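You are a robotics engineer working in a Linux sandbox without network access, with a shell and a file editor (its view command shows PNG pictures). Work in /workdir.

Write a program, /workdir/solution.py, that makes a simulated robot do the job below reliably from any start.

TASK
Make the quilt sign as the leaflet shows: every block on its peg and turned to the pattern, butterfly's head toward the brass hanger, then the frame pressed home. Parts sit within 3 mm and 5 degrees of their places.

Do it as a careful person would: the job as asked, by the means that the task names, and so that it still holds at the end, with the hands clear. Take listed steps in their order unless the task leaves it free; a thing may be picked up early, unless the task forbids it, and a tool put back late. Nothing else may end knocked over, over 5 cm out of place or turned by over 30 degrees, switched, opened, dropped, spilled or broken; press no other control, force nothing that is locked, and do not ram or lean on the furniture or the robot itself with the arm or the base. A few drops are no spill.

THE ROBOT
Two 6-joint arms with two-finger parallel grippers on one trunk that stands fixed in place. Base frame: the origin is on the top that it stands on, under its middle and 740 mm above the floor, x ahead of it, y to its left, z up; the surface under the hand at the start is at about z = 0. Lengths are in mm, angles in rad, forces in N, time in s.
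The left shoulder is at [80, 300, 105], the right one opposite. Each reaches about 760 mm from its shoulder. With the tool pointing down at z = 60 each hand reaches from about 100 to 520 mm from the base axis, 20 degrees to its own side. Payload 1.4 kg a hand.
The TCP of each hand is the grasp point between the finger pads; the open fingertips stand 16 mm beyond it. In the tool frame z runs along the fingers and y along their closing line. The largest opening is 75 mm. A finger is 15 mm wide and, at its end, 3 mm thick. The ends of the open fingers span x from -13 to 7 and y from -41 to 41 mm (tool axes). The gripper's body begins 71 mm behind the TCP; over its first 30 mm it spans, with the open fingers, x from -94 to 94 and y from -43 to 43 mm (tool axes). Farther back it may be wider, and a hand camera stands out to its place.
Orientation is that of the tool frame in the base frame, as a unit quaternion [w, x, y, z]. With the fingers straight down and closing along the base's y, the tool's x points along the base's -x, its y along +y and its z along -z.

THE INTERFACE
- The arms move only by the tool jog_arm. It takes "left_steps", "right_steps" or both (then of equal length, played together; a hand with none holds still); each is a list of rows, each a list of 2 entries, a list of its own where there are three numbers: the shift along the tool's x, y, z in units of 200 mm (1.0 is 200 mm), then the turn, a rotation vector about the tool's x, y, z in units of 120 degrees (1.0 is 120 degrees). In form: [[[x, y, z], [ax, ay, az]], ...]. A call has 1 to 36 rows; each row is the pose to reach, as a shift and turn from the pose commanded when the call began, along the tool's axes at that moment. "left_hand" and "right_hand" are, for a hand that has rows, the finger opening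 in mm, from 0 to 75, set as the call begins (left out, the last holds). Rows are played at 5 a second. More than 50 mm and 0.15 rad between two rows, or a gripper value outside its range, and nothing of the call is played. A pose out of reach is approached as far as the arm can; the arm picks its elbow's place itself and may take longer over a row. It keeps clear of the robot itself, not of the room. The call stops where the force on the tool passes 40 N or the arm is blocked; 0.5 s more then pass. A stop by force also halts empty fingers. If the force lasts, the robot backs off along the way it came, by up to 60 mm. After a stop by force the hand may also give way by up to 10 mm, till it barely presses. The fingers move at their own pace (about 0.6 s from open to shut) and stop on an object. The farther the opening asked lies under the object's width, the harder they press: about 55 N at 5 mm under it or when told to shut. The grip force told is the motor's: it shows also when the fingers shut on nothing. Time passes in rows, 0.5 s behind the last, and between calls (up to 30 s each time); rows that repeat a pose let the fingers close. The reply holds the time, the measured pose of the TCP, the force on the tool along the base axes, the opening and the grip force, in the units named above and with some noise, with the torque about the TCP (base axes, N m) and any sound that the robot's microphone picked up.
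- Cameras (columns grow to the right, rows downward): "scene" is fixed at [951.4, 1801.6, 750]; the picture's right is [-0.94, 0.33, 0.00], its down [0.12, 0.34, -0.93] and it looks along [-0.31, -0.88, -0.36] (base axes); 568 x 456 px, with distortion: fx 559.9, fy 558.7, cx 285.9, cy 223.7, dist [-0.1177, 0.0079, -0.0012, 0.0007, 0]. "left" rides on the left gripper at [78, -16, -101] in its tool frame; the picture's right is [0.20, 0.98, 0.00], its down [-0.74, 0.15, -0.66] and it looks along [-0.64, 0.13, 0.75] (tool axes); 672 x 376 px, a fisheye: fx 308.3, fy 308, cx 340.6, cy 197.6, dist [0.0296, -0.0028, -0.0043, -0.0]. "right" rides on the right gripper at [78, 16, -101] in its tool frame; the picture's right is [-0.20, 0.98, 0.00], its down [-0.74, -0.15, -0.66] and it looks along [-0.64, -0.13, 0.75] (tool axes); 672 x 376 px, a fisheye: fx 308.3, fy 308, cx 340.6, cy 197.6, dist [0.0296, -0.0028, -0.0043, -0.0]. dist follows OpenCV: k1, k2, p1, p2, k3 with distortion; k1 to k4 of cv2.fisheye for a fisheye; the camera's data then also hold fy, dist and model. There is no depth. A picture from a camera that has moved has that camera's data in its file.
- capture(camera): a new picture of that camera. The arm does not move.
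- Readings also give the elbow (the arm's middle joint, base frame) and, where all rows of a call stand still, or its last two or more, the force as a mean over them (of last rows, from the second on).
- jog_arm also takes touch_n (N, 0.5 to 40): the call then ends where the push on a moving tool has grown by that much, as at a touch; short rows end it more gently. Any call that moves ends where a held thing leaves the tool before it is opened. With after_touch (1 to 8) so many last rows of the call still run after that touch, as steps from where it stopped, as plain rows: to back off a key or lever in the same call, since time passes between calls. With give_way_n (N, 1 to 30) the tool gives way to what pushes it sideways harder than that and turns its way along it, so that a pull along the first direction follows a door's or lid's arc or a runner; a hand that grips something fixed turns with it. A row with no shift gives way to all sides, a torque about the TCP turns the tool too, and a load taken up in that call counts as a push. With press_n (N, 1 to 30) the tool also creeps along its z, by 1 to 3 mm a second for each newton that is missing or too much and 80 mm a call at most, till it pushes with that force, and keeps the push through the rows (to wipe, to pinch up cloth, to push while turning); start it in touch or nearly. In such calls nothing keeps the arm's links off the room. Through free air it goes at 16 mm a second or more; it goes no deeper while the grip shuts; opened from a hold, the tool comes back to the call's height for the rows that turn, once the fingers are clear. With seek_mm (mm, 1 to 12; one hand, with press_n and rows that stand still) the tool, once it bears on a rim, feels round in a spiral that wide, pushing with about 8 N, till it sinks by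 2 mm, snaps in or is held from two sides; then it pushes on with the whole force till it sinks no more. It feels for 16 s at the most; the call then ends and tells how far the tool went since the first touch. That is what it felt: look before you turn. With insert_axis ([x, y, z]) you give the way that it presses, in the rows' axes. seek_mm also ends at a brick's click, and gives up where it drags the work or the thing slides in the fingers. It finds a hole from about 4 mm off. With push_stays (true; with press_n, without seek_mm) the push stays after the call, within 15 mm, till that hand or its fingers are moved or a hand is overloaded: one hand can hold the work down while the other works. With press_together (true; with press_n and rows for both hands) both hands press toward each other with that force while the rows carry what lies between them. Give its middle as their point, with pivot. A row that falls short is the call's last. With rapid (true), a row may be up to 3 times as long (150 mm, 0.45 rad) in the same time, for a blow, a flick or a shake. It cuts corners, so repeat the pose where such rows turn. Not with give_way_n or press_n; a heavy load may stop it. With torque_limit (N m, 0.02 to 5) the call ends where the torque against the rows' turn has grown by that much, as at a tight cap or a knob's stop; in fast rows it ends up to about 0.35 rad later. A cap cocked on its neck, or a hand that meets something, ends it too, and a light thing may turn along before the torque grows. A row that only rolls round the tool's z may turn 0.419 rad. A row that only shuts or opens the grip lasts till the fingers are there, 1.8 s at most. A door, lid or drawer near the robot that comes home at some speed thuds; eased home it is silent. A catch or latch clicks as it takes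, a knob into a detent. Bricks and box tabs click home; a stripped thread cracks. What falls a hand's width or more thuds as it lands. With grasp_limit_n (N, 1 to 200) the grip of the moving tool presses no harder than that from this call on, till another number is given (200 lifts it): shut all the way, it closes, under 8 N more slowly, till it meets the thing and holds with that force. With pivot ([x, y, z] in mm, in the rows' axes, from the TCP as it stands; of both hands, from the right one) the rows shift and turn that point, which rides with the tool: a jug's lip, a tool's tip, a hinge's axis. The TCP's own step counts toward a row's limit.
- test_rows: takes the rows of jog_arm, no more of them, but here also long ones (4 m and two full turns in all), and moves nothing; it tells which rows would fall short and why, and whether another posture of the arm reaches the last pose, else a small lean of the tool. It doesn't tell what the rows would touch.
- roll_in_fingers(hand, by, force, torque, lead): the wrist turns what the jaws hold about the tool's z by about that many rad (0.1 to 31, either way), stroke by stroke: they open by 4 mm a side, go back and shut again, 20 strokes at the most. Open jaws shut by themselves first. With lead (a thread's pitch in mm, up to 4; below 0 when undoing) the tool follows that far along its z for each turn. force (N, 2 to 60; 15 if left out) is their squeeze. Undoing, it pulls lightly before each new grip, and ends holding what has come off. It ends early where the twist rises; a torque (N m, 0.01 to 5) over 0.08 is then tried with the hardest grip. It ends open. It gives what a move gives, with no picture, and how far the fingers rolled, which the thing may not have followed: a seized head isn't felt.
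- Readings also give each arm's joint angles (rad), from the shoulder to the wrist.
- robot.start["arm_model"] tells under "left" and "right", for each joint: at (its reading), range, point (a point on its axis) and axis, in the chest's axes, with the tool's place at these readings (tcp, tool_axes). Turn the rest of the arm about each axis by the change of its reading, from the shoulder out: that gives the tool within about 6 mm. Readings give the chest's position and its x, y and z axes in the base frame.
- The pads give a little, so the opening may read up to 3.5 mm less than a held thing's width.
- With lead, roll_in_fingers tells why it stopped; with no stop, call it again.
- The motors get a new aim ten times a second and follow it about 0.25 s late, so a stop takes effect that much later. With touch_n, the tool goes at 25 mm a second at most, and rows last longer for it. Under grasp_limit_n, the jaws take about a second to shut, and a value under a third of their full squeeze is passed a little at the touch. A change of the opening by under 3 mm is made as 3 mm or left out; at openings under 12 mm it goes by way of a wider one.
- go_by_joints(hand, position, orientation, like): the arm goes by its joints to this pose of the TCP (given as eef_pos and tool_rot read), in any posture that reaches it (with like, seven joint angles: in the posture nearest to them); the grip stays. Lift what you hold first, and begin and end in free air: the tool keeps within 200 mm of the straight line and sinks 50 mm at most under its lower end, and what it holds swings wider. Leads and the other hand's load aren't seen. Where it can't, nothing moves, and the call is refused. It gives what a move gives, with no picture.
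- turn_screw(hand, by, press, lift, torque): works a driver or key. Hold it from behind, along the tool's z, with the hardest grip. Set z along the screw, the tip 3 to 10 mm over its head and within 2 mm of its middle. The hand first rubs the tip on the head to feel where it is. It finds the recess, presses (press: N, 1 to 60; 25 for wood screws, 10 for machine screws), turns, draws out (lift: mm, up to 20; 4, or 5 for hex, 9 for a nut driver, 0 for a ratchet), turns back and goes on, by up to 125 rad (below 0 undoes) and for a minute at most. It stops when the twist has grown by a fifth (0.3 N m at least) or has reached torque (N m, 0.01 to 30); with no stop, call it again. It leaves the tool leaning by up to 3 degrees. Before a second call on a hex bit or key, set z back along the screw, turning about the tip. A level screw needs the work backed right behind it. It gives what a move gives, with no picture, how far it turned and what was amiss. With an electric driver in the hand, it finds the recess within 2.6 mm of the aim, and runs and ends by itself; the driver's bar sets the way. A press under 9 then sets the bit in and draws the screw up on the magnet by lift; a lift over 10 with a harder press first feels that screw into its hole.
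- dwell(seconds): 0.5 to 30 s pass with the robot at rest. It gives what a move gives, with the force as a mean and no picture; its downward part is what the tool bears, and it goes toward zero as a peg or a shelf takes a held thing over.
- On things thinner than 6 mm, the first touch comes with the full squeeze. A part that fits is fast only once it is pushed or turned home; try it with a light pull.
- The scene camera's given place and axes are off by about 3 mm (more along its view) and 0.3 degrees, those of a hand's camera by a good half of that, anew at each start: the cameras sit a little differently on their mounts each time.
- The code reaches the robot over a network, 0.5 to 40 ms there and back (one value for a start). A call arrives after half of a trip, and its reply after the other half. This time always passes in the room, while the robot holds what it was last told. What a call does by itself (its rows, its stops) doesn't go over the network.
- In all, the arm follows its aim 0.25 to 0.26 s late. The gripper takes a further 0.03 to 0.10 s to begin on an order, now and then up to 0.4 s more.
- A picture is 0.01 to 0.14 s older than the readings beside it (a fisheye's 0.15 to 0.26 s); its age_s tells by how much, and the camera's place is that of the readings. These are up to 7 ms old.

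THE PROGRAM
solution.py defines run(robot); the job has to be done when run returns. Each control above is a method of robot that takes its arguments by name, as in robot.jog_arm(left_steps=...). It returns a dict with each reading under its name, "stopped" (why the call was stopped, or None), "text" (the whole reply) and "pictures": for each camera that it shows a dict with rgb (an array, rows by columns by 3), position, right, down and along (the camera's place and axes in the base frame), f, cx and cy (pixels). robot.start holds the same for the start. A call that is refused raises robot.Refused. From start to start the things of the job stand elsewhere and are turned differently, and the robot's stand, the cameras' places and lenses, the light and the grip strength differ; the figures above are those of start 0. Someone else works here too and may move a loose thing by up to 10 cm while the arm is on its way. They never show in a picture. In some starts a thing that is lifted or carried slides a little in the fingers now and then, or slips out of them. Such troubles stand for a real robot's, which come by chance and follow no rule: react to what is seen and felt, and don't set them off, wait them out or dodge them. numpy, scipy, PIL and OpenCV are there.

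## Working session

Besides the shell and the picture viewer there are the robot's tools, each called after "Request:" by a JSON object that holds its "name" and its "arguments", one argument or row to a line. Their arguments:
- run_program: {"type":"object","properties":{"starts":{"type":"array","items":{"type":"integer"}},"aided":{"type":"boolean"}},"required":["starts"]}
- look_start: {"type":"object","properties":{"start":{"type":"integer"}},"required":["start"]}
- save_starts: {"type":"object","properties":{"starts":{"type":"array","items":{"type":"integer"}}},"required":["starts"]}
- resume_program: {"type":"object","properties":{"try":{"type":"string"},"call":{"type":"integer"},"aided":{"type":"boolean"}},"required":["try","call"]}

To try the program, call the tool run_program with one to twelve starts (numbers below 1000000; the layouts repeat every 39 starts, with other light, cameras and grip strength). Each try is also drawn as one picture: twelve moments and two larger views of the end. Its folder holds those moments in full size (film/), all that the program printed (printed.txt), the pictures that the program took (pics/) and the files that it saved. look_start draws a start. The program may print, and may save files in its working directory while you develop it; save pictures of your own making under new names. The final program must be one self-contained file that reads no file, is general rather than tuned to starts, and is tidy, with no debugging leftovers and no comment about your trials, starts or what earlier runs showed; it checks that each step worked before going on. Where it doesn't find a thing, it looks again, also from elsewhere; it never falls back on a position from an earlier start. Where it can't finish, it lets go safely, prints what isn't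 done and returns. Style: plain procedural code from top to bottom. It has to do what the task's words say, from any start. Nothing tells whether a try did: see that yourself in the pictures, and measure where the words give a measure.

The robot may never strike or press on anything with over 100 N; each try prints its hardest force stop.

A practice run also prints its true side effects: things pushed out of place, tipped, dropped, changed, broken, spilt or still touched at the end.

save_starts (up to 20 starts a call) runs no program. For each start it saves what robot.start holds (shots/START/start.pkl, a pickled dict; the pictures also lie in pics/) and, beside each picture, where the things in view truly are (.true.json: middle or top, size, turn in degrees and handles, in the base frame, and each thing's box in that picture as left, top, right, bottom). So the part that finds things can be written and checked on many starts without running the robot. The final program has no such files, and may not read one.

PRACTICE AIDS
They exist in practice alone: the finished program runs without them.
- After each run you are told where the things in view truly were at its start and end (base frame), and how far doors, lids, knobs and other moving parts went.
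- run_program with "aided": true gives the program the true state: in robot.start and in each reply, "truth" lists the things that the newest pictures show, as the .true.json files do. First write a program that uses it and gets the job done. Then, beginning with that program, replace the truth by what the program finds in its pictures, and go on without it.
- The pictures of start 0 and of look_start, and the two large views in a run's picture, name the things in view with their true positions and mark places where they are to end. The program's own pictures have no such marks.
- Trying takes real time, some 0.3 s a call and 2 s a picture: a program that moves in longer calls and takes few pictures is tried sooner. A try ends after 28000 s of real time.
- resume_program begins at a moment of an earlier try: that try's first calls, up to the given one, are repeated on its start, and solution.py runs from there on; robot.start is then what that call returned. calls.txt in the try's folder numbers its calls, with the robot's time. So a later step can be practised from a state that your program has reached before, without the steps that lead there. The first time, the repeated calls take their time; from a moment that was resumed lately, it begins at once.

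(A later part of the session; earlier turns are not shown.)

```bash
cd /workdir && sed -n 900,1420p solution.py
```

```text
    picture = job["robot"].capture(camera=hand)["pictures"][hand]
    view = make_view(picture, hand, gap_now(job, hand), job["mount"][hand], job["tint"][hand])
    view.update(hand=hand, joints=joints_now(job, hand), board=None, hiding=[])
    terms = ARM_TERMS[hand]
    job["doubt"][terms, terms] += np.diag(0.04 * ARM_DOUBT) ** 2
    if job["held"]:
        if not job["held"]["toppled"]:
            measure_grip(job, view)
        view["hiding"] = thing_boxes(job["held"]["kind"], held_pose(job))
    if not job["board_found"]:
        locate_board(job, view)
    measure_board(job, view)
    view["fits"] = []
    for fit in find_blocks(view, camera_of(job, view)):
        in_hand = job["held"] and np.linalg.norm((fit["pose"] - held_pose(job))[:3, 3]) < 30
        from_board = inverse(board_seen(job, view)) @ camera_of(job, view) @ fit["pose"]
        on_board = job["board_found"] and abs(from_board[:2, 3]).max() < BOARD_HALF + 12
        on_table = not (in_hand or on_board) and table_around(view, fit["pose"]) > 0.3
        if on_table and calibrate(job, hand, view["joints"], fit):
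            view["fits"].append(fit)
    return view


def same_turn(fit, guess):
    """The fit of a square thing, renamed by quarter turns so that it is turned like the guess."""
    if fit:
        k = round(yaw_of(inverse(fit["pose"]) @ guess) / QUARTER)
        fit.update(pose=fit["pose"] @ flat(0, 0, 0, k * QUARTER), info=turned(fit["info"], turn(2, k * QUARTER)))
    return fit


def fit_board(job, view):
    """The board's fit in this view, or None. As the pegs repeat, one far from the board's known place
    counts only where it is plainly better than the fits that lie a peg farther."""
    guess = inverse(camera_of(job, view)) @ board_pose(job["calibration"])
    hiding = view["hiding"] or (thing_boxes("frame", guess @ FRAME_SEAT) if job["frame_on"] else [])
    fit_from = lambda T: fit_model(view, lambda eye: board_edges(job["placed"], eye), T, spread(5, 4, 1.5, 2),
                                   (6, 4, 2.5, 1.2, 0.7), hiding)
    ranked = lambda fits: sorted((f for f in fits if f["count"] >= 30), key=lambda f: -f["share"])
    fits = [fit_from(guess)]
    if fits[0]["share"] < 0.75 and fits[0]["sight"] > 50:
        fits += [fit_from(guess @ flat(x, y, 0)) for x in (-11, 0, 11) for y in (-11, 0, 11) if x or y]
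        if not job["placed"]:
            fits += filter(None, [same_turn(find_board(view, camera_of(job, view), spread(20, 15, 4, 10)), guess)])
    fits = ranked(f for f in fits if f["count"] >= 45)[:1]
    if fits and np.linalg.norm((fits[0]["pose"] - guess)[:3, 3]) > 9:
        shifts = [flat(x * PITCH, y * PITCH, 0) for x in (-1, 0, 1) for y in (-1, 0, 1) if x or y]
        fits = ranked(fits + [fit_from(fits[0]["pose"] @ shift) for shift in shifts])
        if len(fits) > 1 and 1 - fits[1]["share"] < 1.5 * (1 - fits[0]["share"]) + 0.04:
            return None
    return dict(fits[0], kind="board") if fits and fits[0]["share"] > 0.72 and fits[0]["count"] >= 45 else None


def locate_board(job, view):
    fit = find_board(view, camera_of(job, view), spread(20, 15, 4, 10))
    scores = hanger_scores(view, fit["pose"]) if fit else np.zeros(4)
    if scores.max() > 0.12 and np.sort(scores)[-2] < scores.max() / 3:
        B = camera_of(job, view) @ fit["pose"] @ flat(0, 0, 0, scores.argmax() * QUARTER)
        job["calibration"][BOARD_TERMS], job["board_found"] = [B[0, 3], B[1, 3], yaw_of(B)], True


def measure_board(job, view):
    """Fits the board in a view that has no fit of it yet, and calibrates the arm by it."""
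    if job["board_found"] and view["board"] is None:
        fit = fit_board(job, view)
        if fit and calibrate(job, view["hand"], view["joints"], fit):
            view["board"] = fit["pose"]


def measure_grip(job, view):
    """Finds how the held thing sits in the fingers now."""
    held = job["held"]
    guess = held_pose(job)
    fit = fit_thing(view, held["kind"], guess, spread(3, 3, 4, 4))
    if held["seen"]:
        unmoved = fit_thing(view, held["kind"], guess, spread(0.3, 0.3, 0.5, 0.5), (1.2, 0.7))
        fit = unmoved if unmoved["good"] and unmoved["share"] > fit["share"] - 0.05 else fit
    if not fit["good"] or fit["share"] < 0.8:
        tips = inverse(job["mount"][held["hand"]]) @ flat(*TIP)
        slides = [pose(turn(1, angle * DEG), [x, 0, z]) for angle in (0, -12, 12, -25, 25)
                  for x, z in ((0, 0), (0, 6), (-7, 0), (7, 0))]
        fits = [fit_thing(view, held["kind"], tips @ slide @ inverse(tips) @ guess, spread(5, 5, 8, 8),
                          (6, 4, 2.5, 1.2, 0.7)) for slide in slides]
        fit = max([fit] + fits, key=merit)
    held["seen"] = fit["good"]
    if fit["good"]:
        held["grip"] = inverse(job["mount"][held["hand"]] @ fit["pose"])


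def bare_table_at(view, T, kind):
    """Whether the picture plainly shows the table where this thing was thought to be."""
    points = np.vstack([corners(B, 0.5 * half, 0) for B, half in thing_boxes(kind, T)])
    table = layer_at(view, "table", points, view["hiding"])
    return len(table) >= 9 and table.mean() > 0.6 and np.linalg.norm(T[:3, 3]) < 480


def unexplained(view, known, kind):
    """The view without what the known blocks, given as kinds and poses in the camera's frame, account for."""
    rest = dict(view, clear=view["clear"].copy())
    covered, painted = np.zeros((2,) + view["clear"].shape, np.float32)
    for other, T in known:
        paint = project(view, apply(T, np.array([[1, 1, 0], [-1, 1, 0], [1, -1, 0]]) * BLOCK_HALF + [0, 0, BLOCK_TOP]))
        fill_hull(covered, project(view, corners(*box(T, BLOCK_HALF, BLOCK_TOP), 1)), 1)
        fill_hull(painted, paint, 1)
        if other == kind:
            fill_hull(rest["clear"], paint, 0)
    plain = view["butterfly" if kind == "butterfly" else "cream"]
    rest["body"] = np.where(covered, plain * (0.4 + 0.6 * painted), view["body"])
    return rest


def fallen_block_fits(job, view, camera, boxes):
    """Fits of the missing block: home on some peg in any turn, or else face up and askew, or toppled."""
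    kind, last, B = job["missing"]["kind"], job["missing"]["pose"], inverse(camera) @ board_seen(job, view)
    seats = [B @ slot_pose(slot) @ flat(0, 0, 0, k * QUARTER) for slot in PATTERN if slot not in job["placed"]
             for k in range(4)]
    fits = [fit_on_peg(view, kind, T, boxes) for T in seats if face_score(view, T, kind) > 0.6]
    if any(f["good"] for f in fits):
        return fits
    known = [(PATTERN[slot][0], B @ T) for slot, T in job["placed"].items()]
    known += [(t["kind"], inverse(camera) @ t["measured"]) for t in job["loose"] if t["kind"] != "frame"]
    rest = unexplained(view, known, kind)
    for T in [last] + [T for z in (10, 33) for T in block_guesses(rest, camera, kind, z) if apart(T, last) < 200]:
        fits += fit_askew(view, kind, inverse(camera) @ T, boxes)
    fits += [painted_side_up(view, fit, kind) for fit in fit_toppled(rest, camera, last[:2, 3], boxes)]
    return [f for f in fits if all(np.linalg.norm(middle_of(f["pose"]) - middle_of(T)) > 15 for _, T in known)]


def borne(job, kind, T):
    """Whether a thing at this pose is neither sunk in the table nor afloat over all that is known."""
    points = np.vstack([corners(B, half, 0) for B, half in thing_boxes(kind, T)])
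    return -6 < points[:, 2].min() < at_places(draw_boxes(sign_boxes(job) + loose_boxes(job), 2), points).max() + 8


def find_missing(job, view, camera):
    """A fit of the thing that left the fingers and may have come to lie on the sign or askew, or None."""
    kind, last, B = job["missing"]["kind"], job["missing"]["pose"], inverse(camera) @ board_seen(job, view)
    boxes = [box(B @ T, BLOCK_HALF - 2, BLOCK_TOP - 2) for T in job["placed"].values()]
    if kind == "frame":
        guesses = [last] + [T for z in (15, 35) for T in frame_guesses(view, camera, z)[:1] if apart(T, last) < 200]
        fits = [fit for T in guesses for fit in fit_askew(view, kind, inverse(camera) @ T, boxes)]
    else:
        fits = fallen_block_fits(job, view, camera, boxes)
    fits = [f for f in fits if f["good"] and f["share"] > 0.72 and f["range"] < 350
            and borne(job, kind, camera @ f["pose"])]
    return max(fits, key=lambda f: merit(f) - 0.2 * (f["kind"] == "body"), default=None)


def note_things(job, view):
    """Brings the list of loose things and the height map up to date. Marks the things that this view shows."""
    camera = camera_of(job, view)
    fits = list(view["fits"])
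    if not job["frame_on"] and not (job["held"] and job["held"]["kind"] == "frame"):
        fits += filter(None, [find_frame(view, camera)])
    for thing in job["loose"]:
        thing["seen"] = False
    for fit in fits:
        T, near = camera @ fit["pose"], 35 + 0.05 * fit["range"] if fit["kind"] != "frame" else np.inf
        matches = [t for t in job["loose"] if t["kind"] == fit["kind"] and apart(t["pose"], T) < near]
        thing = min(matches, key=lambda t: apart(t["pose"], T), default=None) or add_thing(job, fit["kind"], T)
        record(thing, camera, same_turn(fit, inverse(camera) @ thing["pose"]) if fit["kind"] == "frame" else fit)
    for thing in [t for t in job["loose"] if not t["seen"]]:
        guess = inverse(camera) @ thing["pose"]
        if np.linalg.norm(guess[:3, 3]) < 330:
            prior = spread(6, 5, 4, 4) if thing["askew"] else spread(8, 2.5, 1, 4)
            fit = fit_thing(view, thing["model"], guess, prior, (8, 5, 2.5, 1.2, 0.7), view["hiding"])
            if fit["good"]:
                record(thing, camera, fit, thing["askew"])
        if not thing["seen"] and bare_table_at(view, guess, thing["kind"]):
            forget(job, thing)
    fit = find_missing(job, view, camera) if job["missing"] else None
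    if fit:
        record(add_thing(job, job["missing"]["kind"], camera @ fit["pose"]), camera, fit, True)
    carve(job, view, camera)


def add_thing(job, kind, T):
    """Enters a loose thing, which may be the one that was missing."""
    thing = {"kind": kind, "pose": T, "range": np.inf, "moves": 0}
    if job["missing"] and job["missing"]["kind"] == kind and apart(job["missing"]["pose"], T) < 200:
        thing["moves"], job["missing"] = job["missing"]["moves"], None
    job["loose"].append(thing)
    return thing


def record(thing, camera, fit, may_lean=False):
    T = camera @ fit["pose"]
    leans = lean_of(T) > (2.5 if thing["kind"] == "frame" else 7) * DEG
    askew = fit["kind"] == "body" or may_lean and (T[2, 3] > 6 or leans)
    if fit["range"] < max(thing["range"], 260) or apart(T, thing["pose"]) > 12 + 0.04 * fit["range"]:
        thing.update(pose=T if askew else levelled(T), range=fit["range"])
    thing.update(seen=True, model=fit["kind"], askew=askew, measured=T if askew else levelled(T, T[2, 3]))


def is_toppled(thing):
    return thing["model"] == "body" or lean_of(thing["pose"]) > 40 * DEG


def forget(job, thing):
    job["loose"] = [t for t in job["loose"] if t is not thing]


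def mark_missing(job, kind, T, moves=0):
    job["missing"] = {"kind": kind, "pose": T, "moves": moves}


def carve(job, view, camera):
    """Lowers the height map wherever the view looks past a place onto the table or a known low thing."""
    table = view["table"].copy()
    low = table.copy()
    boxes = sign_boxes(job) if view["board"] is not None else []
    boxes += [b for t in job["loose"] if t["seen"] for b in thing_boxes(t["kind"], t["pose"])]
    for T, half in boxes:
        fill_hull(low, project(view, corners(inverse(camera) @ T, half, 10)), 1)
    clear = view["clear"].copy()
    for T, half in view["hiding"]:
        fill_hull(clear, project(view, corners(T, half, 3)), 0)
    table, low = (cv2.erode((cv2.blur(mask, (3, 3)) > 0.5) * clear, np.ones((5, 5), np.uint8)) for mask in (table, low))
    near = np.linalg.norm(MAP_PLACES - camera[:2, 3], axis=-1) < 700
    for level in LEVELS:
        cells = near & (job["heights"] > level)
        if cells.any() and level < camera[2, 3] - 30:
            points = np.c_[MAP_PLACES[cells], np.full(cells.sum(), level)]
            u, v = np.round(project(view, apply(inverse(camera), points))).astype(int).T
            mask = low if level >= LOW_THINGS else table
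            passed = mask[v.clip(0, mask.shape[0] - 1), u.clip(0, mask.shape[1] - 1)] > 0.5
            job["heights"][cells] = np.where(passed, level, job["heights"][cells])


def look(job, hand):
    view = take_view(job, hand)
    note_things(job, view)
    return view


def draw_boxes(boxes, margin):
    heights = np.zeros(MAP_SHAPE, np.float32)
    for T, half in sorted(boxes, key=lambda b: b[0][2, 3] + b[1][2]):
        points = corners(T, half, margin)
        fill_hull(heights, ((points[:, :2] - MAP_CORNER) / CELL)[:, ::-1], points[:, 2].max())
    return heights


def loose_boxes(job, without=None):
    return [b for t in job["loose"] if t is not without for b in thing_boxes(t["kind"], t["pose"])]


def ground(job):
    """The height of all that the hands must keep clear of."""
    tall = np.where(job["heights"] > LOW_THINGS, job["heights"], 0).astype(np.float32)
    tall = cv2.dilate(cv2.morphologyEx(tall, cv2.MORPH_OPEN, np.ones((3, 3), np.uint8)), np.ones((5, 5), np.uint8))
    return np.maximum(tall, draw_boxes(sign_boxes(job) + loose_boxes(job), 2))


def free_room(job, thing):
    """For each cell of the map, how far bare table reaches all round it once the thing is out of the way."""
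    bare = job["heights"] == 0
    if "pose" in thing:
        bare |= draw_boxes(thing_boxes(thing["kind"], thing["pose"]), 25) > 0
    bare = cv2.morphologyEx(bare.astype(np.uint8), cv2.MORPH_CLOSE, np.ones((3, 3), np.uint8))
    bare[draw_boxes(sign_boxes(job) + loose_boxes(job, thing), 2) > 0] = 0
    return CELL * cv2.distanceTransform(bare, cv2.DIST_L2, 5)


def at_places(heights, places):
    i, j = np.moveaxis(np.round((places[..., :2] - MAP_CORNER) / CELL).astype(int), -1, 0)
    return heights[i.clip(0, MAP_SHAPE[0] - 1), j.clip(0, MAP_SHAPE[1] - 1)]

# ---------------------------------------------------------------- planning

OPENING = {"block": 72.0, "frame": 44.0}
GRIP_DEPTH = {"block": 7.0, "frame": 17.0}
DROOP = {"block": 6.0, "frame": 22.0}
TILTS = np.array([0, 10, 20, 30, 38, 45]) * DEG
TILT_COST = {"table": [0, 0.3, 0.8, 1.5, 4, 9], "block": [0, 3, 8, 16, 50, 100], "frame": [0, 0.5, 1.5, 3, 10, 30]}


def sort_of(kind):
    return "frame" if kind == "frame" else "block"


def hand_points(hand, gap):
    """Points over the outside of the fingers, the gripper, its camera and the wrist, in the tool frame."""
    fingers = [[x, s * (gap / 2 + out), z] for s in (-1, 1) for xs, out, z in
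               (((-7, 5), 3, 15), ((-24, 7), 5, -4), ((-50, -20, 7), 12, -33), ((-62, -25, 8), 24, -55)) for x in xs]
    body = [[x, y, z] for x, z in ((-100, -63), (50, -71), (94, -71)) for y in (-43, 0, 43)]
    body += [[x, y, -80] for x in (-55, 5) for y in (-70, 70)]
    camera = [[105, y - 16 * SIDE[hand], -105] for y in (-30, 30)]
    return np.array(fingers + body + camera + [[-90, 0, -170], [-44, -45, -170], [-44, 45, -170]], float)


def crowding(heights, T, points, clearance):
    """How many of these points, for each pose, lie in or just over something."""
    places = T[..., None, :3, 3] + np.einsum("...ij,nj->...ni", T[..., :3, :3], points)
    return np.clip((at_places(heights, places) + clearance - places[..., 2]) / 10, 0, 1).sum(-1)


def pose_cost(job, hand, T, heights, gap):
    """How awkward it is for the hand to come down to these poses; infinite where it can't."""
    q = joints_for(job, hand, T)
    margin = np.minimum(reach_margin(job, hand, T), reach_margin(job, hand, flat(0, 0, 25) @ T))
    cost = np.full(margin.shape, np.inf)
    ok = margin > 0.02
    cost[ok] = (3 * np.clip(1 - margin[ok] / 0.12, 0, 1) + 0.2 * abs(q[ok][:, 5])
                + 8 * np.clip(-q[ok][:, 1] - 0.25, 0, 1) + 3 * crowding(heights, T[ok], hand_points(hand, gap), 4))
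    for failed in job["failed"]:
        cost += 3 * ((abs(T - failed)[..., :3, 3].max(-1) < 15) & (abs(T - failed)[..., :3, :3].max((-1, -2)) < 0.12))
    return cost


def grip_choices(kind):
    """Tool poses in the thing's frame, and what each costs for a move on the table and for one onto the board."""
    sort, grips, costs = sort_of(kind), [], []
    for tilt, on_table, on_board in zip(TILTS, TILT_COST["table"], TILT_COST[sort]):
        if sort == "frame":
            for along in (0, -25, 25, -50, 50):
                for heading in (-QUARTER, QUARTER):
                    grips.append(tool_pose(FRAME_WALL, along, FRAME_TOP - GRIP_DEPTH[sort], heading, tilt))
                    costs.append((on_table + (along / 40) ** 2, on_board + (along / 28) ** 2))
            continue
        grips.append(tool_pose(0, 0, BLOCK_TOP - GRIP_DEPTH[sort], 0, tilt))
        costs.append((on_table, on_board))
        if 0 < tilt < 35 * DEG:
            grips.append(tool_pose(0, 0, BLOCK_TOP - GRIP_DEPTH[sort], 0, -tilt))
            costs.append((1.5 * on_table, np.inf))
        if tilt > 25 * DEG:
            for skew, lean, extra in ((12, 0, 2), (-12, 0, 2), (12, 9, 6), (-12, -9, 6)):
                tips = pose(turn(0, lean * DEG), [0, 0, BLOCK_TOP - GRIP_DEPTH[sort]])
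                grips.append(tips @ tool_pose(0, 0, 0, skew * DEG, tilt))
                costs.append((on_table + extra, np.inf))
    quarters = pose(turn(2, np.arange(4) * QUARTER), np.zeros(3))
    return (quarters[:, None] @ np.array(grips)).reshape(-1, 4, 4), np.tile(costs, (4, 1))


def table_spots(job, thing):
    """Poses on bare table where the thing could be set down, and what their narrowness costs."""
    needed, wanted, every = (134, 150, 5) if thing["kind"] == "frame" else (46, 75, 5)
    room, places = free_room(job, thing)[::every, ::every], MAP_PLACES[::every, ::every]
    reach = np.min([np.linalg.norm(places - foot(hand)[:2], axis=-1) for hand in HANDS], 0)
    ok = (room > needed) & (reach > 180) & (reach < 540) & (places[..., 0] > 90) & (abs(places[..., 1]) < 480)
    yaws = np.arange(0, 90 if thing["kind"] == "frame" else 360, 30) * DEG
    spots = pose(turn(2, yaws), np.c_[places[ok], np.zeros(ok.sum())][:, None]).reshape(-1, 4, 4)
    return spots, np.repeat(2 * np.clip((wanted - room[ok]) / (wanted - needed), 0, 1), len(yaws))


def plan_move(job, things, goals):
    """The best next move that brings one of the things toward one of the goals: straight there, or else
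    to a spot on the table where a hand can take it anew. None where there is no way."""
    heights, gap = ground(job), OPENING[sort_of(things[0]["kind"])]
    grips, costs = grip_choices(things[0]["kind"])
    over_goals = flat(0, 0, 10) @ goals[:, None] @ grips
    put = np.array([pose_cost(job, hand, over_goals, heights, gap) for hand in HANDS]) + costs[:, 1]
    picks = [np.array([pose_cost(job, hand, t["pose"] @ grips, heights, gap) for hand in HANDS]) for t in things]
    best = {"cost": np.inf}
    for thing, pick in zip(things, picks):
        crooked_grip = thing["askew"] and thing["kind"] != "frame"
        total = pick[:, None] + put + apart(thing["pose"], goals[0]) / 300 + 100 * crooked_grip
        h, goal, g = np.unravel_index(total.argmin(), total.shape)
        if total.min() < best["cost"]:
            best = {"cost": total.min(), "thing": thing, "hand": HANDS[h], "goal": goals[goal], "direct": True,
                    "grip": grips[g]}
    for thing, pick in zip(things, picks):
        detour = 4 + 8 * thing["moves"] + pick.min()
        spots, narrow = table_spots(job, thing) if detour + put.min() < best["cost"] else ([], [])
        if len(spots):
            via = np.full((len(HANDS), len(spots), len(grips)), np.inf)
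            for h, hand in enumerate(HANDS):
                useful = (pick[h] + costs[:, 0] < (pick + costs[:, 0]).min() + 6) | (put[h].min(0) < put.min() + 6)
                via[h][:, useful] = pose_cost(job, hand, spots[:, None] @ grips[useful], heights, gap)
            way = sum(np.linalg.norm(spots[:, :2, 3] - T[:2, 3], axis=1) for T in (thing["pose"], goals[0]))
            onward = np.minimum((via + put.min(1)[:, None]).min((0, 2)), 200) + narrow + way / 300
            total = (pick + costs[:, 0])[:, None] + via + onward[:, None] + detour - pick.min()
            h, spot, g = np.unravel_index(total.argmin(), total.shape)
            if total.min() < best["cost"]:
                best = {"cost": total.min(), "thing": thing, "hand": HANDS[h], "goal": spots[spot], "direct": False,
                        "grip": flat(0, 0, 0 if thing["kind"] == "frame" else -3) @ grips[g]}
    return best if np.isfinite(best["cost"]) else None


def plan_righting(job, thing):
    """A move that sets a toppled block down to fall face up, or else on edge, or at least in the open. Or None."""
    heights, gap, (spots, narrow) = ground(job), OPENING["block"], table_spots(job, thing)
    quarters, slants = (a.ravel() for a in np.meshgrid(np.arange(4) * QUARTER, np.arange(-180, 180, 5) * DEG))
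    grips = tool_pose(0, 0, BLOCK_TOP / 2, quarters, slants)
    picks, best = thing["pose"] @ grips, {"cost": np.inf}
    tipped = np.arccos(-picks[:, 2, 2].clip(-1, 1))
    steep = np.where(tipped < 42 * DEG, 8 * tipped ** 2, np.inf) + 3 * (picks[:, 2, 0] < -0.45)
    for hand in HANDS if len(spots) else []:
        pick = pose_cost(job, hand, picks, heights, gap) + steep
        away = [np.linalg.norm(spots[:, :2, 3] - place[:2], axis=1) for place in (thing["pose"][:, 3], foot(hand))]
        for tilt in np.array([-40, -20, 0, 20, 35, 45]) * DEG:
            lean = abs(wrap(slants - tilt))
            total = pick + np.select([lean < 46 * DEG, abs(lean - QUARTER) < 12 * DEG, lean > 165 * DEG],
                                     [6 * lean, 20 + 15 * abs(lean - QUARTER), 31 + thing["moves"]], np.inf)
            g = total.argmin()
            put = tool_pose(0, 0, BLOCK_HALF * np.sin(lean[g]) + BLOCK_TOP / 2 * abs(np.cos(lean[g])), 0, tilt)
            cost = total[g] + pose_cost(job, hand, spots @ put, heights, gap) + 4 * tilt ** 2
            cost += 2 * narrow + away[0] / 150 + np.clip(away[1] - 350, 0, None) / 20
            if cost.min() < best["cost"]:
                best = {"cost": cost.min(), "thing": thing, "hand": hand, "grip": grips[g], "direct": False,
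                        "goal": spots[cost.argmin()] @ put @ inverse(grips[g])}
    return best if np.isfinite(best["cost"]) else None


def raised(job, hand, T, rise, pull=0.0):
    """Joint angles with the tool higher by rise, drawn in toward its foot by pull or as far as its reach demands."""
    inward = foot(hand)[:2] - T[:2, 3]
    radius = np.linalg.norm(inward)
    pulls = np.minimum(pull + np.arange(0, 300, 5), max(radius - 190, 0))
    rises = np.r_[np.arange(rise, 0, -10), 0]
    shifts = np.array([[*(inward * p / radius), r] for r in rises for p in pulls])
    poses = pose(np.eye(3), shifts) @ T
    return np.nan_to_num(joints_for(job, hand, poses[np.minimum(reach_margin(job, hand, poses), 0.01).argmax()]))


def level_way(hand, a, b):
    """Joint angles from a to b along which the tool's height changes evenly."""
    q = np.linspace(a, b, 13)
    T = forward(hand, q)
    T[:, 2, 3] = np.linspace(T[0, 2, 3], T[-1, 2, 3], len(T))
    level = backward(hand, T)
    return np.where((joint_margin(level) > 0)[:, None], level, q)


def plan_way(job, hand, goal):
    """The way of joint angles to the goal that keeps best clear of things, and low while something is held."""
    start, points = job["command"][hand], hand_points(hand, gap_now(job, hand))
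    heights, clearance = np.maximum(ground(job), BLOCK_TOP), 12 + 10 * min(job["knocks"], 3)
    if job["held"]:
        sagging = flat(0, 0, -DROOP[sort_of(job["held"]["kind"])])
        boxes = thing_boxes(job["held"]["kind"], inverse(job["held"]["grip"]) @ sagging)
        points = np.vstack([points] + [corners(T, half, 4) for T, half in boxes])
    ends = [true_tool(hand, q, job["calibration"]) for q in (start, goal)]
    best = (np.inf, None)
    for level in (0, 60, 80, 100, 140):
        for pull in (0, 70, 160, 300):
            tops = [raised(job, hand, T, max(level - apply(T, TIP)[2], 0), pull) for T in ends]
            stations = [start] + tops + [goal]
            way = np.vstack([level_way(hand, a, b) for a, b in zip(stations, stations[1:])])
            q = in_rows(hand, way, 15, 0.08)
            T = true_tool(hand, q, job["calibration"])
            cost = 5 * crowding(heights, T, points, clearance).sum()
            cost += 3 * np.clip(8 - body_room(hand, q), 0, None).sum()
            cost += len(T) * (0.1 + (0.003 if job["held"] else 0) * T[:, 2, 3].mean())
            best = min(best, (cost, way), key=lambda option: option[0])
    return best[1]

# ---------------------------------------------------------------- moving a hand

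def go_to_joints(job, hand, q):
    """Goes to these joint angles in a way that also fixes what the arm is commanded to."""
    T = forward(hand, q)
    x, y, z, w = Rotation.from_matrix(T[:3, :3]).as_quat()
    try:
        job["reading"] = job["robot"].go_by_joints(hand=hand, position=T[:3, 3].tolist(), orientation=[w, x, y, z],
                                                   like=np.insert(q, 2, 0).tolist())
        job["command"][hand] = joints_now(job, hand) if job["reading"]["stopped"] else q
    except job["robot"].Refused:
        job["command"][hand] = joints_now(job, hand)


def astray(job, hand):
    """Whether the hand is farther from where it was sent than its soft joints account for."""
    miss = to_step(inverse(forward(hand, job["command"][hand])) @ forward(hand, joints_now(job, hand)))
    return np.linalg.norm(miss[:3]) > 35 or np.linalg.norm(miss[3:]) > 0.1


def travel(job, hand, goal, gap=None):
    """Takes the hand through free air to these joint angles, and back where it catches. Tells whether it got there."""
    start, way = job["command"][hand], plan_way(job, hand, goal)
    rows = in_rows(hand, way, 22, 0.1) if job["held"] else in_rows(hand, way, 38, 0.135)
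    job["bias"][hand] = -JOINT_SAG
    arrived = follow(job, hand, np.vstack([rows, [goal]]), gap)
    come_to_rest(job, hand)
    if arrived and astray(job, hand):
        go_to_joints(job, hand, goal)
        if astray(job, hand):
            follow(job, hand, np.vstack([rows[::-1], [start] * 2]))
            arrived = False
    job["knocks"] += not arrived and (not job["held"] or still_held(job))
    return arrived


def park(job, hand):
    """Draws the hand in and turns it outward, out of the other one's way."""
    azimuths = SIDE[hand] * np.array([45, 30, 60, 15]) * DEG
    T = tool_pose(*(foot(hand)[:2, None] + 200 * np.array([np.cos(azimuths), np.sin(azimuths)])), 140, azimuths)
    choice = crowding(ground(job), T, hand_points(hand, 75), 15).argmin()
    return any(travel(job, hand, raised(job, hand, T[choice], 0), 75) for _ in range(3))


def working_first(job):
    return sorted(HANDS, key=lambda hand: hand != job["working"])


def use_hand(job, hand):
    if job["working"] not in (None, hand):
        park(job, job["working"])
    job["working"] = hand


def move(job, hand, T, mm=12, shake=False, gap=None):
    """A short straight move to this pose, with the joints' friction led ahead of or shaken out."""
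    start, goal = job["command"][hand], joints_for(job, hand, T) + job["bias"][hand]
    if not np.isfinite(goal).all():
        return False
    lead = JOINT_LAG * np.clip((goal - joints_now(job, hand)) / 0.02, -1, 1)
    rows = in_rows(hand, level_way(hand, start, goal), mm, 0.1) + lead
    stiffer = np.interp(goal[2], [0.8, 1.5], [1.6, 1.0])
    ending = goal + DITHER * [1, stiffer, stiffer, 1, 1, 1] if shake else [goal + lead, goal]
    moved = follow(job, hand, np.vstack([rows, ending]), gap)
    return moved


def settle(job, hand, T, across, up):
    """Brings the fingertips to within these distances of the pose in free air, and learns how the joints sag there."""
    for _ in range(3):
        if not move(job, hand, T, shake=True):
            return False
        off = tips_miss(job, hand, T)
        if np.linalg.norm(off) > 25:
```

```bash
cd /workdir && sed -n 1420,1985p solution.py
```

```text
        if np.linalg.norm(off) > 25:
            return False
        miss = joints_now(job, hand) - joints_for(job, hand, T)
        job["bias"][hand] = np.clip(job["bias"][hand] - (0.8 if np.linalg.norm(off) > 6 else 0.4) * miss, -0.04, 0.04)
        if (off < [across, up]).all():
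            break
    return True


def set_fingers(job, hand, gap):
    follow(job, hand, [job["command"][hand]] * 4, gap)


def rise(job, hand, by, gap=None):
    """Lifts the hand straight up from where it is."""
    T = tool_now(job, hand)
    stations = [job["command"][hand]] + [raised(job, hand, T, z) + job["bias"][hand] for z in (min(by, 25), by)]
    risen = follow(job, hand, np.vstack([in_rows(hand, stations, 10, 0.1), stations[-1:]]), gap)
    come_to_rest(job, hand)
    return risen


# ---------------------------------------------------------------- looking round

def look_out(job, hand, azimuth, radius, height):
    """Turns the hand's camera to a part of the table. Tells whether the hand got there."""
    azimuth = SIDE[hand] * azimuth * DEG
    T = tool_pose(foot(hand)[0] + radius * np.cos(azimuth), foot(hand)[1] + radius * np.sin(azimuth), height, azimuth)
    if radius > 250 and crowding(ground(job), T, hand_points(hand, 75), 15) > 0:
        return False
    use_hand(job, hand)
    return travel(job, hand, raised(job, hand, T, 0), 75)


def looks_at(job, place, count):
    """Gives one view after another of this place, each from another side."""
    headings, tilts, backs = (a.ravel() for a in np.meshgrid(np.arange(0, 360, 20) * DEG, TILTS[::2], (0, 60)))
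    T = tool_pose(place[0] - backs * np.cos(headings), place[1] - backs * np.sin(headings), 105, headings, tilts)
    costs = np.array([pose_cost(job, hand, T, ground(job), 75) + 2 * (hand != job["working"]) for hand in HANDS])
    costs += 4 * tilts + backs / 30
    for _ in range(count):
        h, k = np.unravel_index(costs.argmin(), costs.shape)
        if costs[h, k] > 20:
            return
        costs += 6 * np.clip(1 - abs(wrap(headings - headings[k])) / QUARTER, 0, 1)
        use_hand(job, HANDS[h])
        travel(job, HANDS[h], raised(job, HANDS[h], T[k], 0), 75)
        yield look(job, HANDS[h])


def survey(job):
    """Sweeps both cameras over the table, and only then reads the views, with the arms calibrated by all of them."""
    views = []
    for hand in HANDS:
        for azimuth in (30, -5, -40, -75):
            look_out(job, hand, azimuth, 210, 155)
            views.append(take_view(job, hand))
    for view in views:
        measure_board(job, view)
    for view in views:
        note_things(job, view)


def search(job, found):
    """Looks from one place after another until found() holds."""
    for radius, height, azimuths in ((210, 155, (-58, -22, 12)), (340, 110, (-65, -40, -15, 10, 35)),
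                                     (190, 150, (-105, -80, -45, -10, 25, 60))):
        for hand in working_first(job):
            for azimuth in azimuths:
                if found():
                    return True
                if look_out(job, hand, azimuth, radius, height):
                    look(job, hand)
    return found()


def all_known(job, kind):
    wanted = [PATTERN[slot][0] for slot in PATTERN if slot not in job["placed"]] + ["frame"]
    return sum(t["kind"] == kind for t in job["loose"]) >= wanted.count(kind)


def find_things(job, kind):
    """The loose things of this kind, looked for where none is known. One that lies askew comes before all others."""
    of_kind = lambda: [t for t in job["loose"] if t["kind"] == kind]
    if job["missing"]:
        for _ in looks_at(job, job["missing"]["pose"][:2, 3], 5):
            if not job["missing"]:
                break
        search(job, lambda: not job["missing"] or all_known(job, kind))
        job["missing"] = None
    search(job, of_kind)
    return [t for t in of_kind() if t["askew"]] or of_kind()

# ---------------------------------------------------------------- taking and setting down

HELD_GAP = {"block": (42, 52), "frame": (14, 25)}
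MOST_MOVES = 20


def lose_hold(job):
    """The held thing counts as missing from now on, till a picture shows where it has come to lie."""
    held, job["held"] = job["held"], None
    if held:
        mark_missing(job, held["kind"], tool_now(job, held["hand"]) @ inverse(held["grip"]), held["moves"])


def still_held(job):
    if job["held"]:
        low, high = HELD_GAP[sort_of(job["held"]["kind"])]
        if not low < gap_now(job, job["held"]["hand"]) < high:
            lose_hold(job)
    return job["held"] is not None


def carry_over(job, T, height):
    """Carries the held thing to this height over the pose T. Tells whether it got there."""
    hand, grip = job["held"]["hand"], job["held"]["grip"]
    return any(travel(job, hand, raised(job, hand, T @ grip, height)) or not job["held"] for _ in range(2))


def hold_at(job, T, across, up):
    """Brings the held thing to within these distances of the pose T. Tells whether it is there and still held."""
    held = job["held"]
    return still_held(job) and settle(job, held["hand"], T @ held["grip"], across, up) and still_held(job)


def let_go(job, hand, gap):
    """Opens the fingers, lifts the hand clear and looks at what it left."""
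    set_fingers(job, hand, gap)
    lose_hold(job)
    rise(job, hand, 65)
    return look(job, hand)


def stayed(thing, planned, within):
    turned_by = abs(yaw_of(inverse(planned) @ thing["pose"]))
    return thing["seen"] and apart(thing["pose"], planned) < within and turned_by < 10 * DEG


def reach_round(job, hand, thing, grip):
    """Brings the open fingers down on both sides of the thing. Tells whether they stand right to take it."""
    planned = thing["pose"]
    target, slack = planned @ grip, np.array([4.0, 3.0] if thing["kind"] == "frame" or thing["askew"] else [2.5, 1.6])
    top = max(corners(T, half, 0)[:, 2].max() for T, half in thing_boxes(thing["kind"], planned))
    if not settle(job, hand, flat(0, 0, min(top + 14 - apply(target, TIP)[2], 45)) @ target, 3.5, 7):
        return False
    for leeway in (1, 1.2, 1.6, 1.6):
        if not settle(job, hand, target, *slack) or tips_miss(job, hand, target)[1] > 6:
            return False
        look(job, hand)
        if not stayed(thing, planned, 7):
            return False
        target = thing["measured"] @ grip
        if (tips_miss(job, hand, target) < leeway * slack).all():
            return True
    return False


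def pick_up(job, plan):
    """Takes the thing with the planned grip and lifts it. Tells whether it is in the hand."""
    thing, hand, grip = plan["thing"], plan["hand"], plan["grip"]
    kind, sort, planned = thing["kind"], sort_of(thing["kind"]), thing["pose"]
    use_hand(job, hand)
    travel(job, hand, raised(job, hand, planned @ grip, 58), OPENING[sort])
    look(job, hand)
    if stayed(thing, planned, 25):
        if reach_round(job, hand, thing, grip):
            job["held"] = {"kind": kind, "hand": hand, "grip": grip, "moves": thing["moves"],
                           "toppled": is_toppled(thing), "seen": False}
            forget(job, thing)
            set_fingers(job, hand, 0)
            if still_held(job) and rise(job, hand, 28 + DROOP[sort]) and still_held(job):
                look(job, hand)
                if job["held"]["seen"] or job["held"]["toppled"]:
                    return True
                move(job, hand, thing["measured"] @ grip)
        let_go(job, hand, OPENING[sort])
    if not thing["seen"] or stayed(thing, planned, 7):
        job["failed"].append(planned @ grip)
    if not thing["seen"]:
        forget(job, thing)
        if not all_known(job, kind):
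            mark_missing(job, kind, planned, thing["moves"])
    return False


def free_spot(job, wanted):
    """The pose nearest to the wanted one at which the held thing can be set down as it is held, or None."""
    held = job["held"]
    spots, narrow = table_spots(job, held)
    if not len(spots):
        return None
    spots = spots @ inverse(levelled(wanted)) @ wanted
    cost = pose_cost(job, held["hand"], spots @ held["grip"], ground(job), OPENING[sort_of(held["kind"])]) + narrow
    cost += np.linalg.norm(spots[:, :2, 3] - wanted[:2, 3], axis=1) / 40 + abs(spots - wanted)[:, :2, :2].max((1, 2))
    return spots[cost.argmin()] if np.isfinite(cost.min()) else None


def set_down(job, spot):
    """Sets the held thing down on the table at or near this pose."""
    held = job["held"]
    hand, sort = held["hand"], sort_of(held["kind"])
    held["moves"] += 1
    for attempt in range(4):
        chosen = free_spot(job, spot)
        if attempt and arrived and (chosen is None or apart(chosen, spot) < 30):
            break
        spot = spot if chosen is None else chosen
        arrived = travel(job, hand, raised(job, hand, spot @ held["grip"], 26 + DROOP[sort]))
        if not still_held(job):
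            break
        look(job, hand)
    if hold_at(job, flat(0, 0, 6 + DROOP[sort] / 2) @ spot, 5, 4):
        move(job, hand, flat(0, 0, -2) @ spot @ held["grip"], 4, shake=True)
    let_go(job, hand, OPENING[sort])


def put_back(job, plan):
    """Ends an attempt that went wrong, with the thing back on the table if it is still in the hand."""
    if still_held(job) and rise(job, plan["hand"], 20 + DROOP[sort_of(job["held"]["kind"])]) and still_held(job):
        set_down(job, levelled(plan["thing"]["pose"]))
    else:
        let_go(job, plan["hand"], OPENING[sort_of(plan["thing"]["kind"])])


def next_move(job, kind, seats):
    """The plan for the next move that brings a thing of this kind nearer to one of these seats, or None."""
    things = find_things(job, kind)
    if not things:
        return None
    if is_toppled(things[0]):
        return plan_righting(job, things[0])
    return plan_move(job, things, board_pose(job["calibration"]) @ seats)


def fetch(job, plan):
    """Carries out the plan as far as the table goes. Tells whether the thing is then held, ready for its seat."""
    if pick_up(job, plan) and not plan["direct"]:
        set_down(job, plan["goal"])
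    return job["held"] is not None


def lying_at(job, kind, seat, turns):
    """Whether a thing of this kind was found lying on this seat of the board. It then counts as loose no more."""
    for thing in find_things(job, kind):
        T = inverse(board_pose(job["calibration"]) @ seat) @ thing["pose"]
        turned_by = abs(wrap(yaw_of(T), 2 * np.pi / turns))
        if np.hypot(*T[:2, 3]) < 5 and T[2, 3] < 11 and lean_of(T) < 12 * DEG and turned_by < 7 * DEG:
            forget(job, thing)
            return True
    return False


# ---------------------------------------------------------------- the blocks

def held_against(job, view, T):
    """The held thing's pose as seen from the place T on the board, as a shift and a turn."""
    return to_step(inverse(board_seen(job, view) @ T) @ camera_of(job, view) @ held_pose(job))


def tip_depth(grip):
    """How far under the held block's top the fingertips reach."""
    return BLOCK_TOP - apply(grip, TIP + [[x, y, 0] for x in (-4, 4) for y in (-10, 10)])[:, 2].min() - 1.3


def put_on_peg(job, slot):
    """Lowers the held block onto its peg, shy of its neighbours. Tells whether it may be let go there."""
    held, seat = job["held"], slot_pose(slot)
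    hand, B = held["hand"], board_pose(job["calibration"])
    beside = [np.subtract(other, slot) for other in job["placed"] if abs(np.subtract(other, slot)).sum() == 1]
    away = -np.sum(beside + [(0, 0)], 0)
    over_neighbour = any(abs((seat @ held["grip"])[:2, 1] @ way) > 0.7 for way in beside)
    place = lambda z, shy: flat(*(shy * away), z) @ seat
    if not carry_over(job, B @ place(0, 2.5), 42):
        return False
    for wide in (False, False, True, True, True):
        hover = place(28, 4 if wide else 2.5)
        if not hold_at(job, B @ hover, 3, 4.5):
            return False
        view = look(job, hand)
        B, miss = board_seen(job, view), held_against(job, view, hover)
        if not held["seen"] or reach_margin(job, hand, B @ seat @ held["grip"]) < 0:
            return False
        if np.hypot(*miss[:2]) > 4 or np.linalg.norm(miss[3:]) > 2.5 * DEG:
            continue
        lowest = np.clip(tip_depth(held["grip"]) - 0.7, 1.5, 5) if over_neighbour else 1.5
        stops = [place(15, 4), place(14, 0.6)] if wide else [place(15, 1.2)]
        if not all(move(job, hand, B @ stop @ held["grip"], 4, shake=True) for stop in stops):
            continue
        for push in (0, 4):
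            move(job, hand, B @ place(lowest - push, 0.4) @ held["grip"], 4, shake=True)
            if not still_held(job):
                return False
            miss = held_against(job, look(job, hand), seat)
            aside = np.hypot(*miss[:2])
            if miss[2] < PEG_SHOULDER - FIELD_TOP + (1.3 if aside < 1.3 else 0.4) and aside < 3:
                return True
            if miss[2] > PEG_TOP - FIELD_TOP + 2 or aside > 2:
                break
    return False


def check_block(job, view, slot):
    """How far the block on this peg stands proud, or None where it isn't seen there."""
    seat = inverse(camera_of(job, view)) @ board_seen(job, view) @ slot_pose(slot)
    others = [box(seat @ inverse(slot_pose(slot)) @ T, BLOCK_HALF - 2, BLOCK_TOP - 1.5)
              for other, T in job["placed"].items() if other != slot]
    home = fit_on_peg(view, PATTERN[slot][0], seat, others)
    fits = [fit_thing(view, PATTERN[slot][0], seat @ flat(0, 0, z), spread(0.3, 3, 2, 1.5), (2.5, 1.2, 0.7), others)
            for z in (0, 6)]
    fit = max([home] + fits, key=lambda f: f["share"])
    if fit["share"] < 0.65 or fit["face"] < 0.7:
        return None
    T = inverse(seat) @ fit["pose"]
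    return T[2, 3] + BLOCK_HALF * lean_of(T) / 2


def press_block(job, slot):
    """Pushes a block that has stuck on its peg home with the shut fingertips."""
    x, y = (board_pose(job["calibration"]) @ slot_pose(slot))[:2, 3]
    headings, tilts = (a.ravel() for a in np.meshgrid(np.arange(0, 360, 20) * DEG, TILTS[:5]))
    T = tool_pose(x, y, SIGN_TOP + 6, headings, tilts)
    costs = np.array([pose_cost(job, hand, T, ground(job), 0) + 2 * (hand != job["working"]) for hand in HANDS])
    costs += 4 * tilts
    h, k = np.unravel_index(costs.argmin(), costs.shape)
    hand = HANDS[h]
    use_hand(job, hand)
    over_it = np.isfinite(costs.min()) and travel(job, hand, raised(job, hand, T[k], 30), 0)
    if over_it and settle(job, hand, flat(0, 0, 10) @ T[k], 4, 5):
        move(job, hand, flat(0, 0, -20) @ T[k], 5, shake=True)
    rise(job, hand, 25)
    return let_go(job, hand, OPENING["block"])


def block_sits(job, view, slot):
    """Whether the block sits home on its peg, pushed down where needed. If not, it counts as missing."""
    proud = check_block(job, view, slot)
    for limit in (2.5, 4):
        if proud is not None and proud > limit:
            proud = check_block(job, press_block(job, slot), slot)
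    if proud is None or proud > 4:
        del job["placed"][slot]
        mark_missing(job, PATTERN[slot][0], board_pose(job["calibration"]) @ slot_pose(slot))
    return slot in job["placed"]


def place_block(job, slot):
    """Fetches a block of the slot's kind and seats it there. Tells whether it sits."""
    kind, seat, found_there = PATTERN[slot][0], slot_pose(slot), False
    for _ in range(MOST_MOVES):
        found_there = not found_there and lying_at(job, kind, seat, 1)
        if found_there:
            job["placed"][slot] = seat
            view = look(job, job["working"])
        else:
            plan = next_move(job, kind, seat[None])
            if plan is None:
                return False
            if not fetch(job, plan):
                continue
            if not put_on_peg(job, slot):
                put_back(job, plan)
                continue
            job["placed"][slot], job["held"] = seat, None
            view = let_go(job, plan["hand"], 57)
        if block_sits(job, view, slot):
            return True
    return False


def doubtful_slots(job):
    """The slots whose blocks no view of the whole sign shows home and turned to the pattern."""
    slots = list(job["placed"])
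    for view in looks_at(job, board_pose(job["calibration"])[:2, 3], 4):
        prouds = [check_block(job, view, slot) for slot in slots]
        slots = [slot for slot, proud in zip(slots, prouds) if proud is None or proud > 3]
        if not slots:
            break
    return slots

# ---------------------------------------------------------------- the frame

def put_over_blocks(job, seat):
    """Lowers the held frame round the blocks until it is just over the board. Tells whether it may be let go there."""
    held = job["held"]
    hand, B = held["hand"], board_pose(job["calibration"])
    if not carry_over(job, B @ seat, 62):
        return False
    for _ in range(6):
        if not hold_at(job, B @ flat(0, 0, 42) @ seat, 2, 4):
            return False
        view = look(job, hand)
        B, miss = board_seen(job, view), held_against(job, view, seat)
        if not held["seen"] or reach_margin(job, hand, B @ seat @ held["grip"]) < 0:
            return False
        if np.hypot(*miss[:2]) > 2.5 or np.linalg.norm(miss[3:]) > 1.5 * DEG:
            continue
        for z in (18, 7):
            move(job, hand, B @ flat(0, 0, z) @ seat @ held["grip"], 4, shake=True)
            if not still_held(job):
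                return False
        miss = held_against(job, look(job, hand), seat)
        if miss[2] < 13 and np.hypot(*miss[:2]) < 4:
            return True
    return False


def frame_miss(job, view):
    """The frame's pose as seen from its seat on the board, as a shift and a turn; None where it isn't seen there."""
    seat = inverse(camera_of(job, view)) @ board_seen(job, view) @ FRAME_SEAT
    blocks = [box(seat @ inverse(FRAME_SEAT), PITCH + BLOCK_HALF - 4, SIGN_TOP - 2)]
    fits = [fit_thing(view, "frame", seat @ flat(0, 0, z), spread(3, 5, 2, 2), (5, 2.5, 1.2, 0.7), blocks)
            for z in (1, 7)]
    fit = max(fits, key=lambda f: f["share"])
    return to_step(inverse(seat) @ fit["pose"]) if fit["good"] else None


def plan_press(job):
    """A pose for each hand with its shut fingertips on the frame, opposite one another and each on its own side."""
    B, heights, best = board_pose(job["calibration"]), ground(job), (np.inf, None)
    headings, tilts = (a.ravel() for a in np.meshgrid(np.arange(0, 360, 15) * DEG, TILTS[:5]))
    for skew in range(-45, 46, 15):
        across = turn(2, skew * DEG)[:, 1]
        spot = across * FRAME_WALL / abs(across @ B[:3, :3]).max()
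        total, poses = abs(skew) / 30, {}
        for hand in HANDS:
            T = tool_pose(*(B[:3, 3] + SIDE[hand] * spot + [0, 0, RIM_TOP + FRAME_TOP]), headings, tilts)
            points = T[:, None, :3, 3] + np.einsum("kij,nj->kni", T[:, :3, :3], hand_points(hand, 0))
            room = SIDE[hand] * (points - B[:3, 3]) @ across
            cost = pose_cost(job, hand, flat(0, 0, 6) @ T, heights, 0) + 8 * tilts ** 2
            cost += np.clip(25 - room.min(1), 0, None) / 6
            cost += np.where(reach_margin(job, hand, flat(0, 0, -70) @ T) > 0, 0, 10)
            total, poses[hand] = total + cost.min(), T[cost.argmin()]
        best = min(best, (total, poses), key=lambda option: option[0])
    return best[1]


def press_frame(job):
    """Pushes the frame straight down with both hands, harder step by step, until it snaps home."""
    poses, depth, push = plan_press(job), dict.fromkeys(HANDS, 0), dict.fromkeys(HANDS, 0)
    if poses is None:
        return
    hands = working_first(job)
    for hand in hands:
        travel(job, hand, raised(job, hand, poses[hand], 30), 0)
        look(job, hand)
    tips_off = lambda hand: tips_miss(job, hand, poses[hand])[0]
    if all(settle(job, hand, flat(0, 0, 10) @ poses[hand], 2.5, 4) and tips_off(hand) < 5 for hand in hands):
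        while not job["snapped"]:
            hand = min(hands, key=lambda h: push[h] + depth[h] / 10)
            depth[hand] += 8
            if push[hand] > 28 or depth[hand] > 90 or not move(job, hand, flat(0, 0, -depth[hand]) @ poses[hand], 5):
                break
            push[hand] = force_now(job, hand)[2]
            if tips_off(hand) > 8:
                break
    for hand in hands:
        move(job, hand, flat(0, 0, 22) @ poses[hand])
    park(job, hands[1])
    rise(job, hands[0], 40, 75)


def frame_lies(job, view, proud):
    """Whether the frame lies round the blocks, at most so far over its seat."""
    miss = frame_miss(job, view)
    if miss is None:
        misses = (frame_miss(job, other) for other in looks_at(job, board_pose(job["calibration"])[:2, 3], 3))
        miss = next((m for m in misses if m is not None), None)
    return miss is not None and np.hypot(*miss[:2]) < 4 and miss[2] + FRAME_HALF * np.hypot(*miss[3:5]) / 2 < proud


def place_frame(job):
    """Fetches the frame, lays it round the blocks and presses it home. Tells whether it snapped in."""
    seats, found_there = np.array([FRAME_SEAT @ flat(0, 0, 0, k * QUARTER) for k in range(4)]), False
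    for _ in range(MOST_MOVES):
        job["snapped"] = False
        found_there = not found_there and lying_at(job, "frame", FRAME_SEAT, 4)
        if found_there:
            job["frame_on"] = True
            view = look(job, job["working"])
        else:
            plan = next_move(job, "frame", seats)
            if plan is None:
                return False
            if not fetch(job, plan):
                continue
            if not put_over_blocks(job, inverse(board_pose(job["calibration"])) @ plan["goal"]):
                put_back(job, plan)
                continue
            job["frame_on"], job["held"] = True, None
            view = let_go(job, plan["hand"], 36)
        if frame_lies(job, view, 12):
            for _ in range(3):
                if not job["snapped"]:
                    press_frame(job)
            if frame_lies(job, look(job, job["working"]), 5) or job["snapped"]:
                return job["snapped"]
        job["frame_on"] = False
        mark_missing(job, "frame", board_pose(job["calibration"]) @ FRAME_SEAT)
    return False

# ---------------------------------------------------------------- the job

def begin(robot):
    """The program's knowledge at the start: the cameras' tints and places on the hands, and nothing of the table."""
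    job = {"robot": robot, "reading": robot.start, "command": {}, "tint": {}, "mount": {}, "bias": {},
           "calibration": np.r_[ARM_GUESS, ARM_GUESS, 0, 0, 0],
           "doubt": np.diag(np.r_[ARM_DOUBT, ARM_DOUBT, 100, 100, 1] ** 2),
           "heights": np.full(MAP_SHAPE, UNSEEN), "loose": [], "placed": {}, "failed": [], "knocks": 0,
           "board_found": False, "frame_on": False, "snapped": False, "held": None, "missing": None, "working": None}
    for hand in HANDS:
        picture, gap = robot.start["pictures"][hand], gap_now(job, hand)
        job["tint"][hand] = table_tint(picture["rgb"])
        view = make_view(picture, hand, gap, nominal_mount(hand), job["tint"][hand])
        job["mount"][hand] = measure_mount(view, hand, gap)[0]
    for hand in HANDS:
        go_to_joints(job, hand, raised(job, hand, tool_now(job, hand), 45))
    return job


def make_sign(job):
    """Works through the leaflet's steps in their order, up to the first that can't be done."""
    survey(job)
    if not search(job, lambda: job["board_found"]):
        return
    for slot in PATTERN:
        if not place_block(job, slot):
            return
    for slot in doubtful_slots(job):
        place = (board_pose(job["calibration"]) @ slot_pose(slot))[:2, 3]
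        view = next(looks_at(job, place, 1), None) or look(job, job["working"])
        if not block_sits(job, view, slot) and not place_block(job, slot):
            return
    place_frame(job)


def clear_hands(job):
    """Sets down what is still held, and takes both hands away from the sign."""
    if still_held(job):
        held = job["held"]
        set_down(job, levelled(tool_now(job, held["hand"]) @ inverse(held["grip"])))
    for hand in working_first(job):
        park(job, hand)


def left_undone(job):
    undone = [] if job["board_found"] else ["finding the board"]
    for (column, row), (kind, _) in PATTERN.items():
        if (column, row) not in job["placed"]:
            undone.append(f"the {kind} block in row {2 - row}, column {2 + column}")
    if not job["frame_on"]:
        undone.append("laying the frame on")
    if not (job["frame_on"] and job["snapped"]):
        undone.append("pressing the frame home")
    return undone


def run(robot):
    job = begin(robot)
    for stage in (make_sign, clear_hands):
        try:
            stage(job)
        except (robot.Refused, np.linalg.LinAlgError, cv2.error, ValueError) as error:
            print("Had to break off:", error)
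    undone = left_undone(job)
    print("Not done: " + "; ".join(undone) + "." if undone else "The quilt sign is made.")
```

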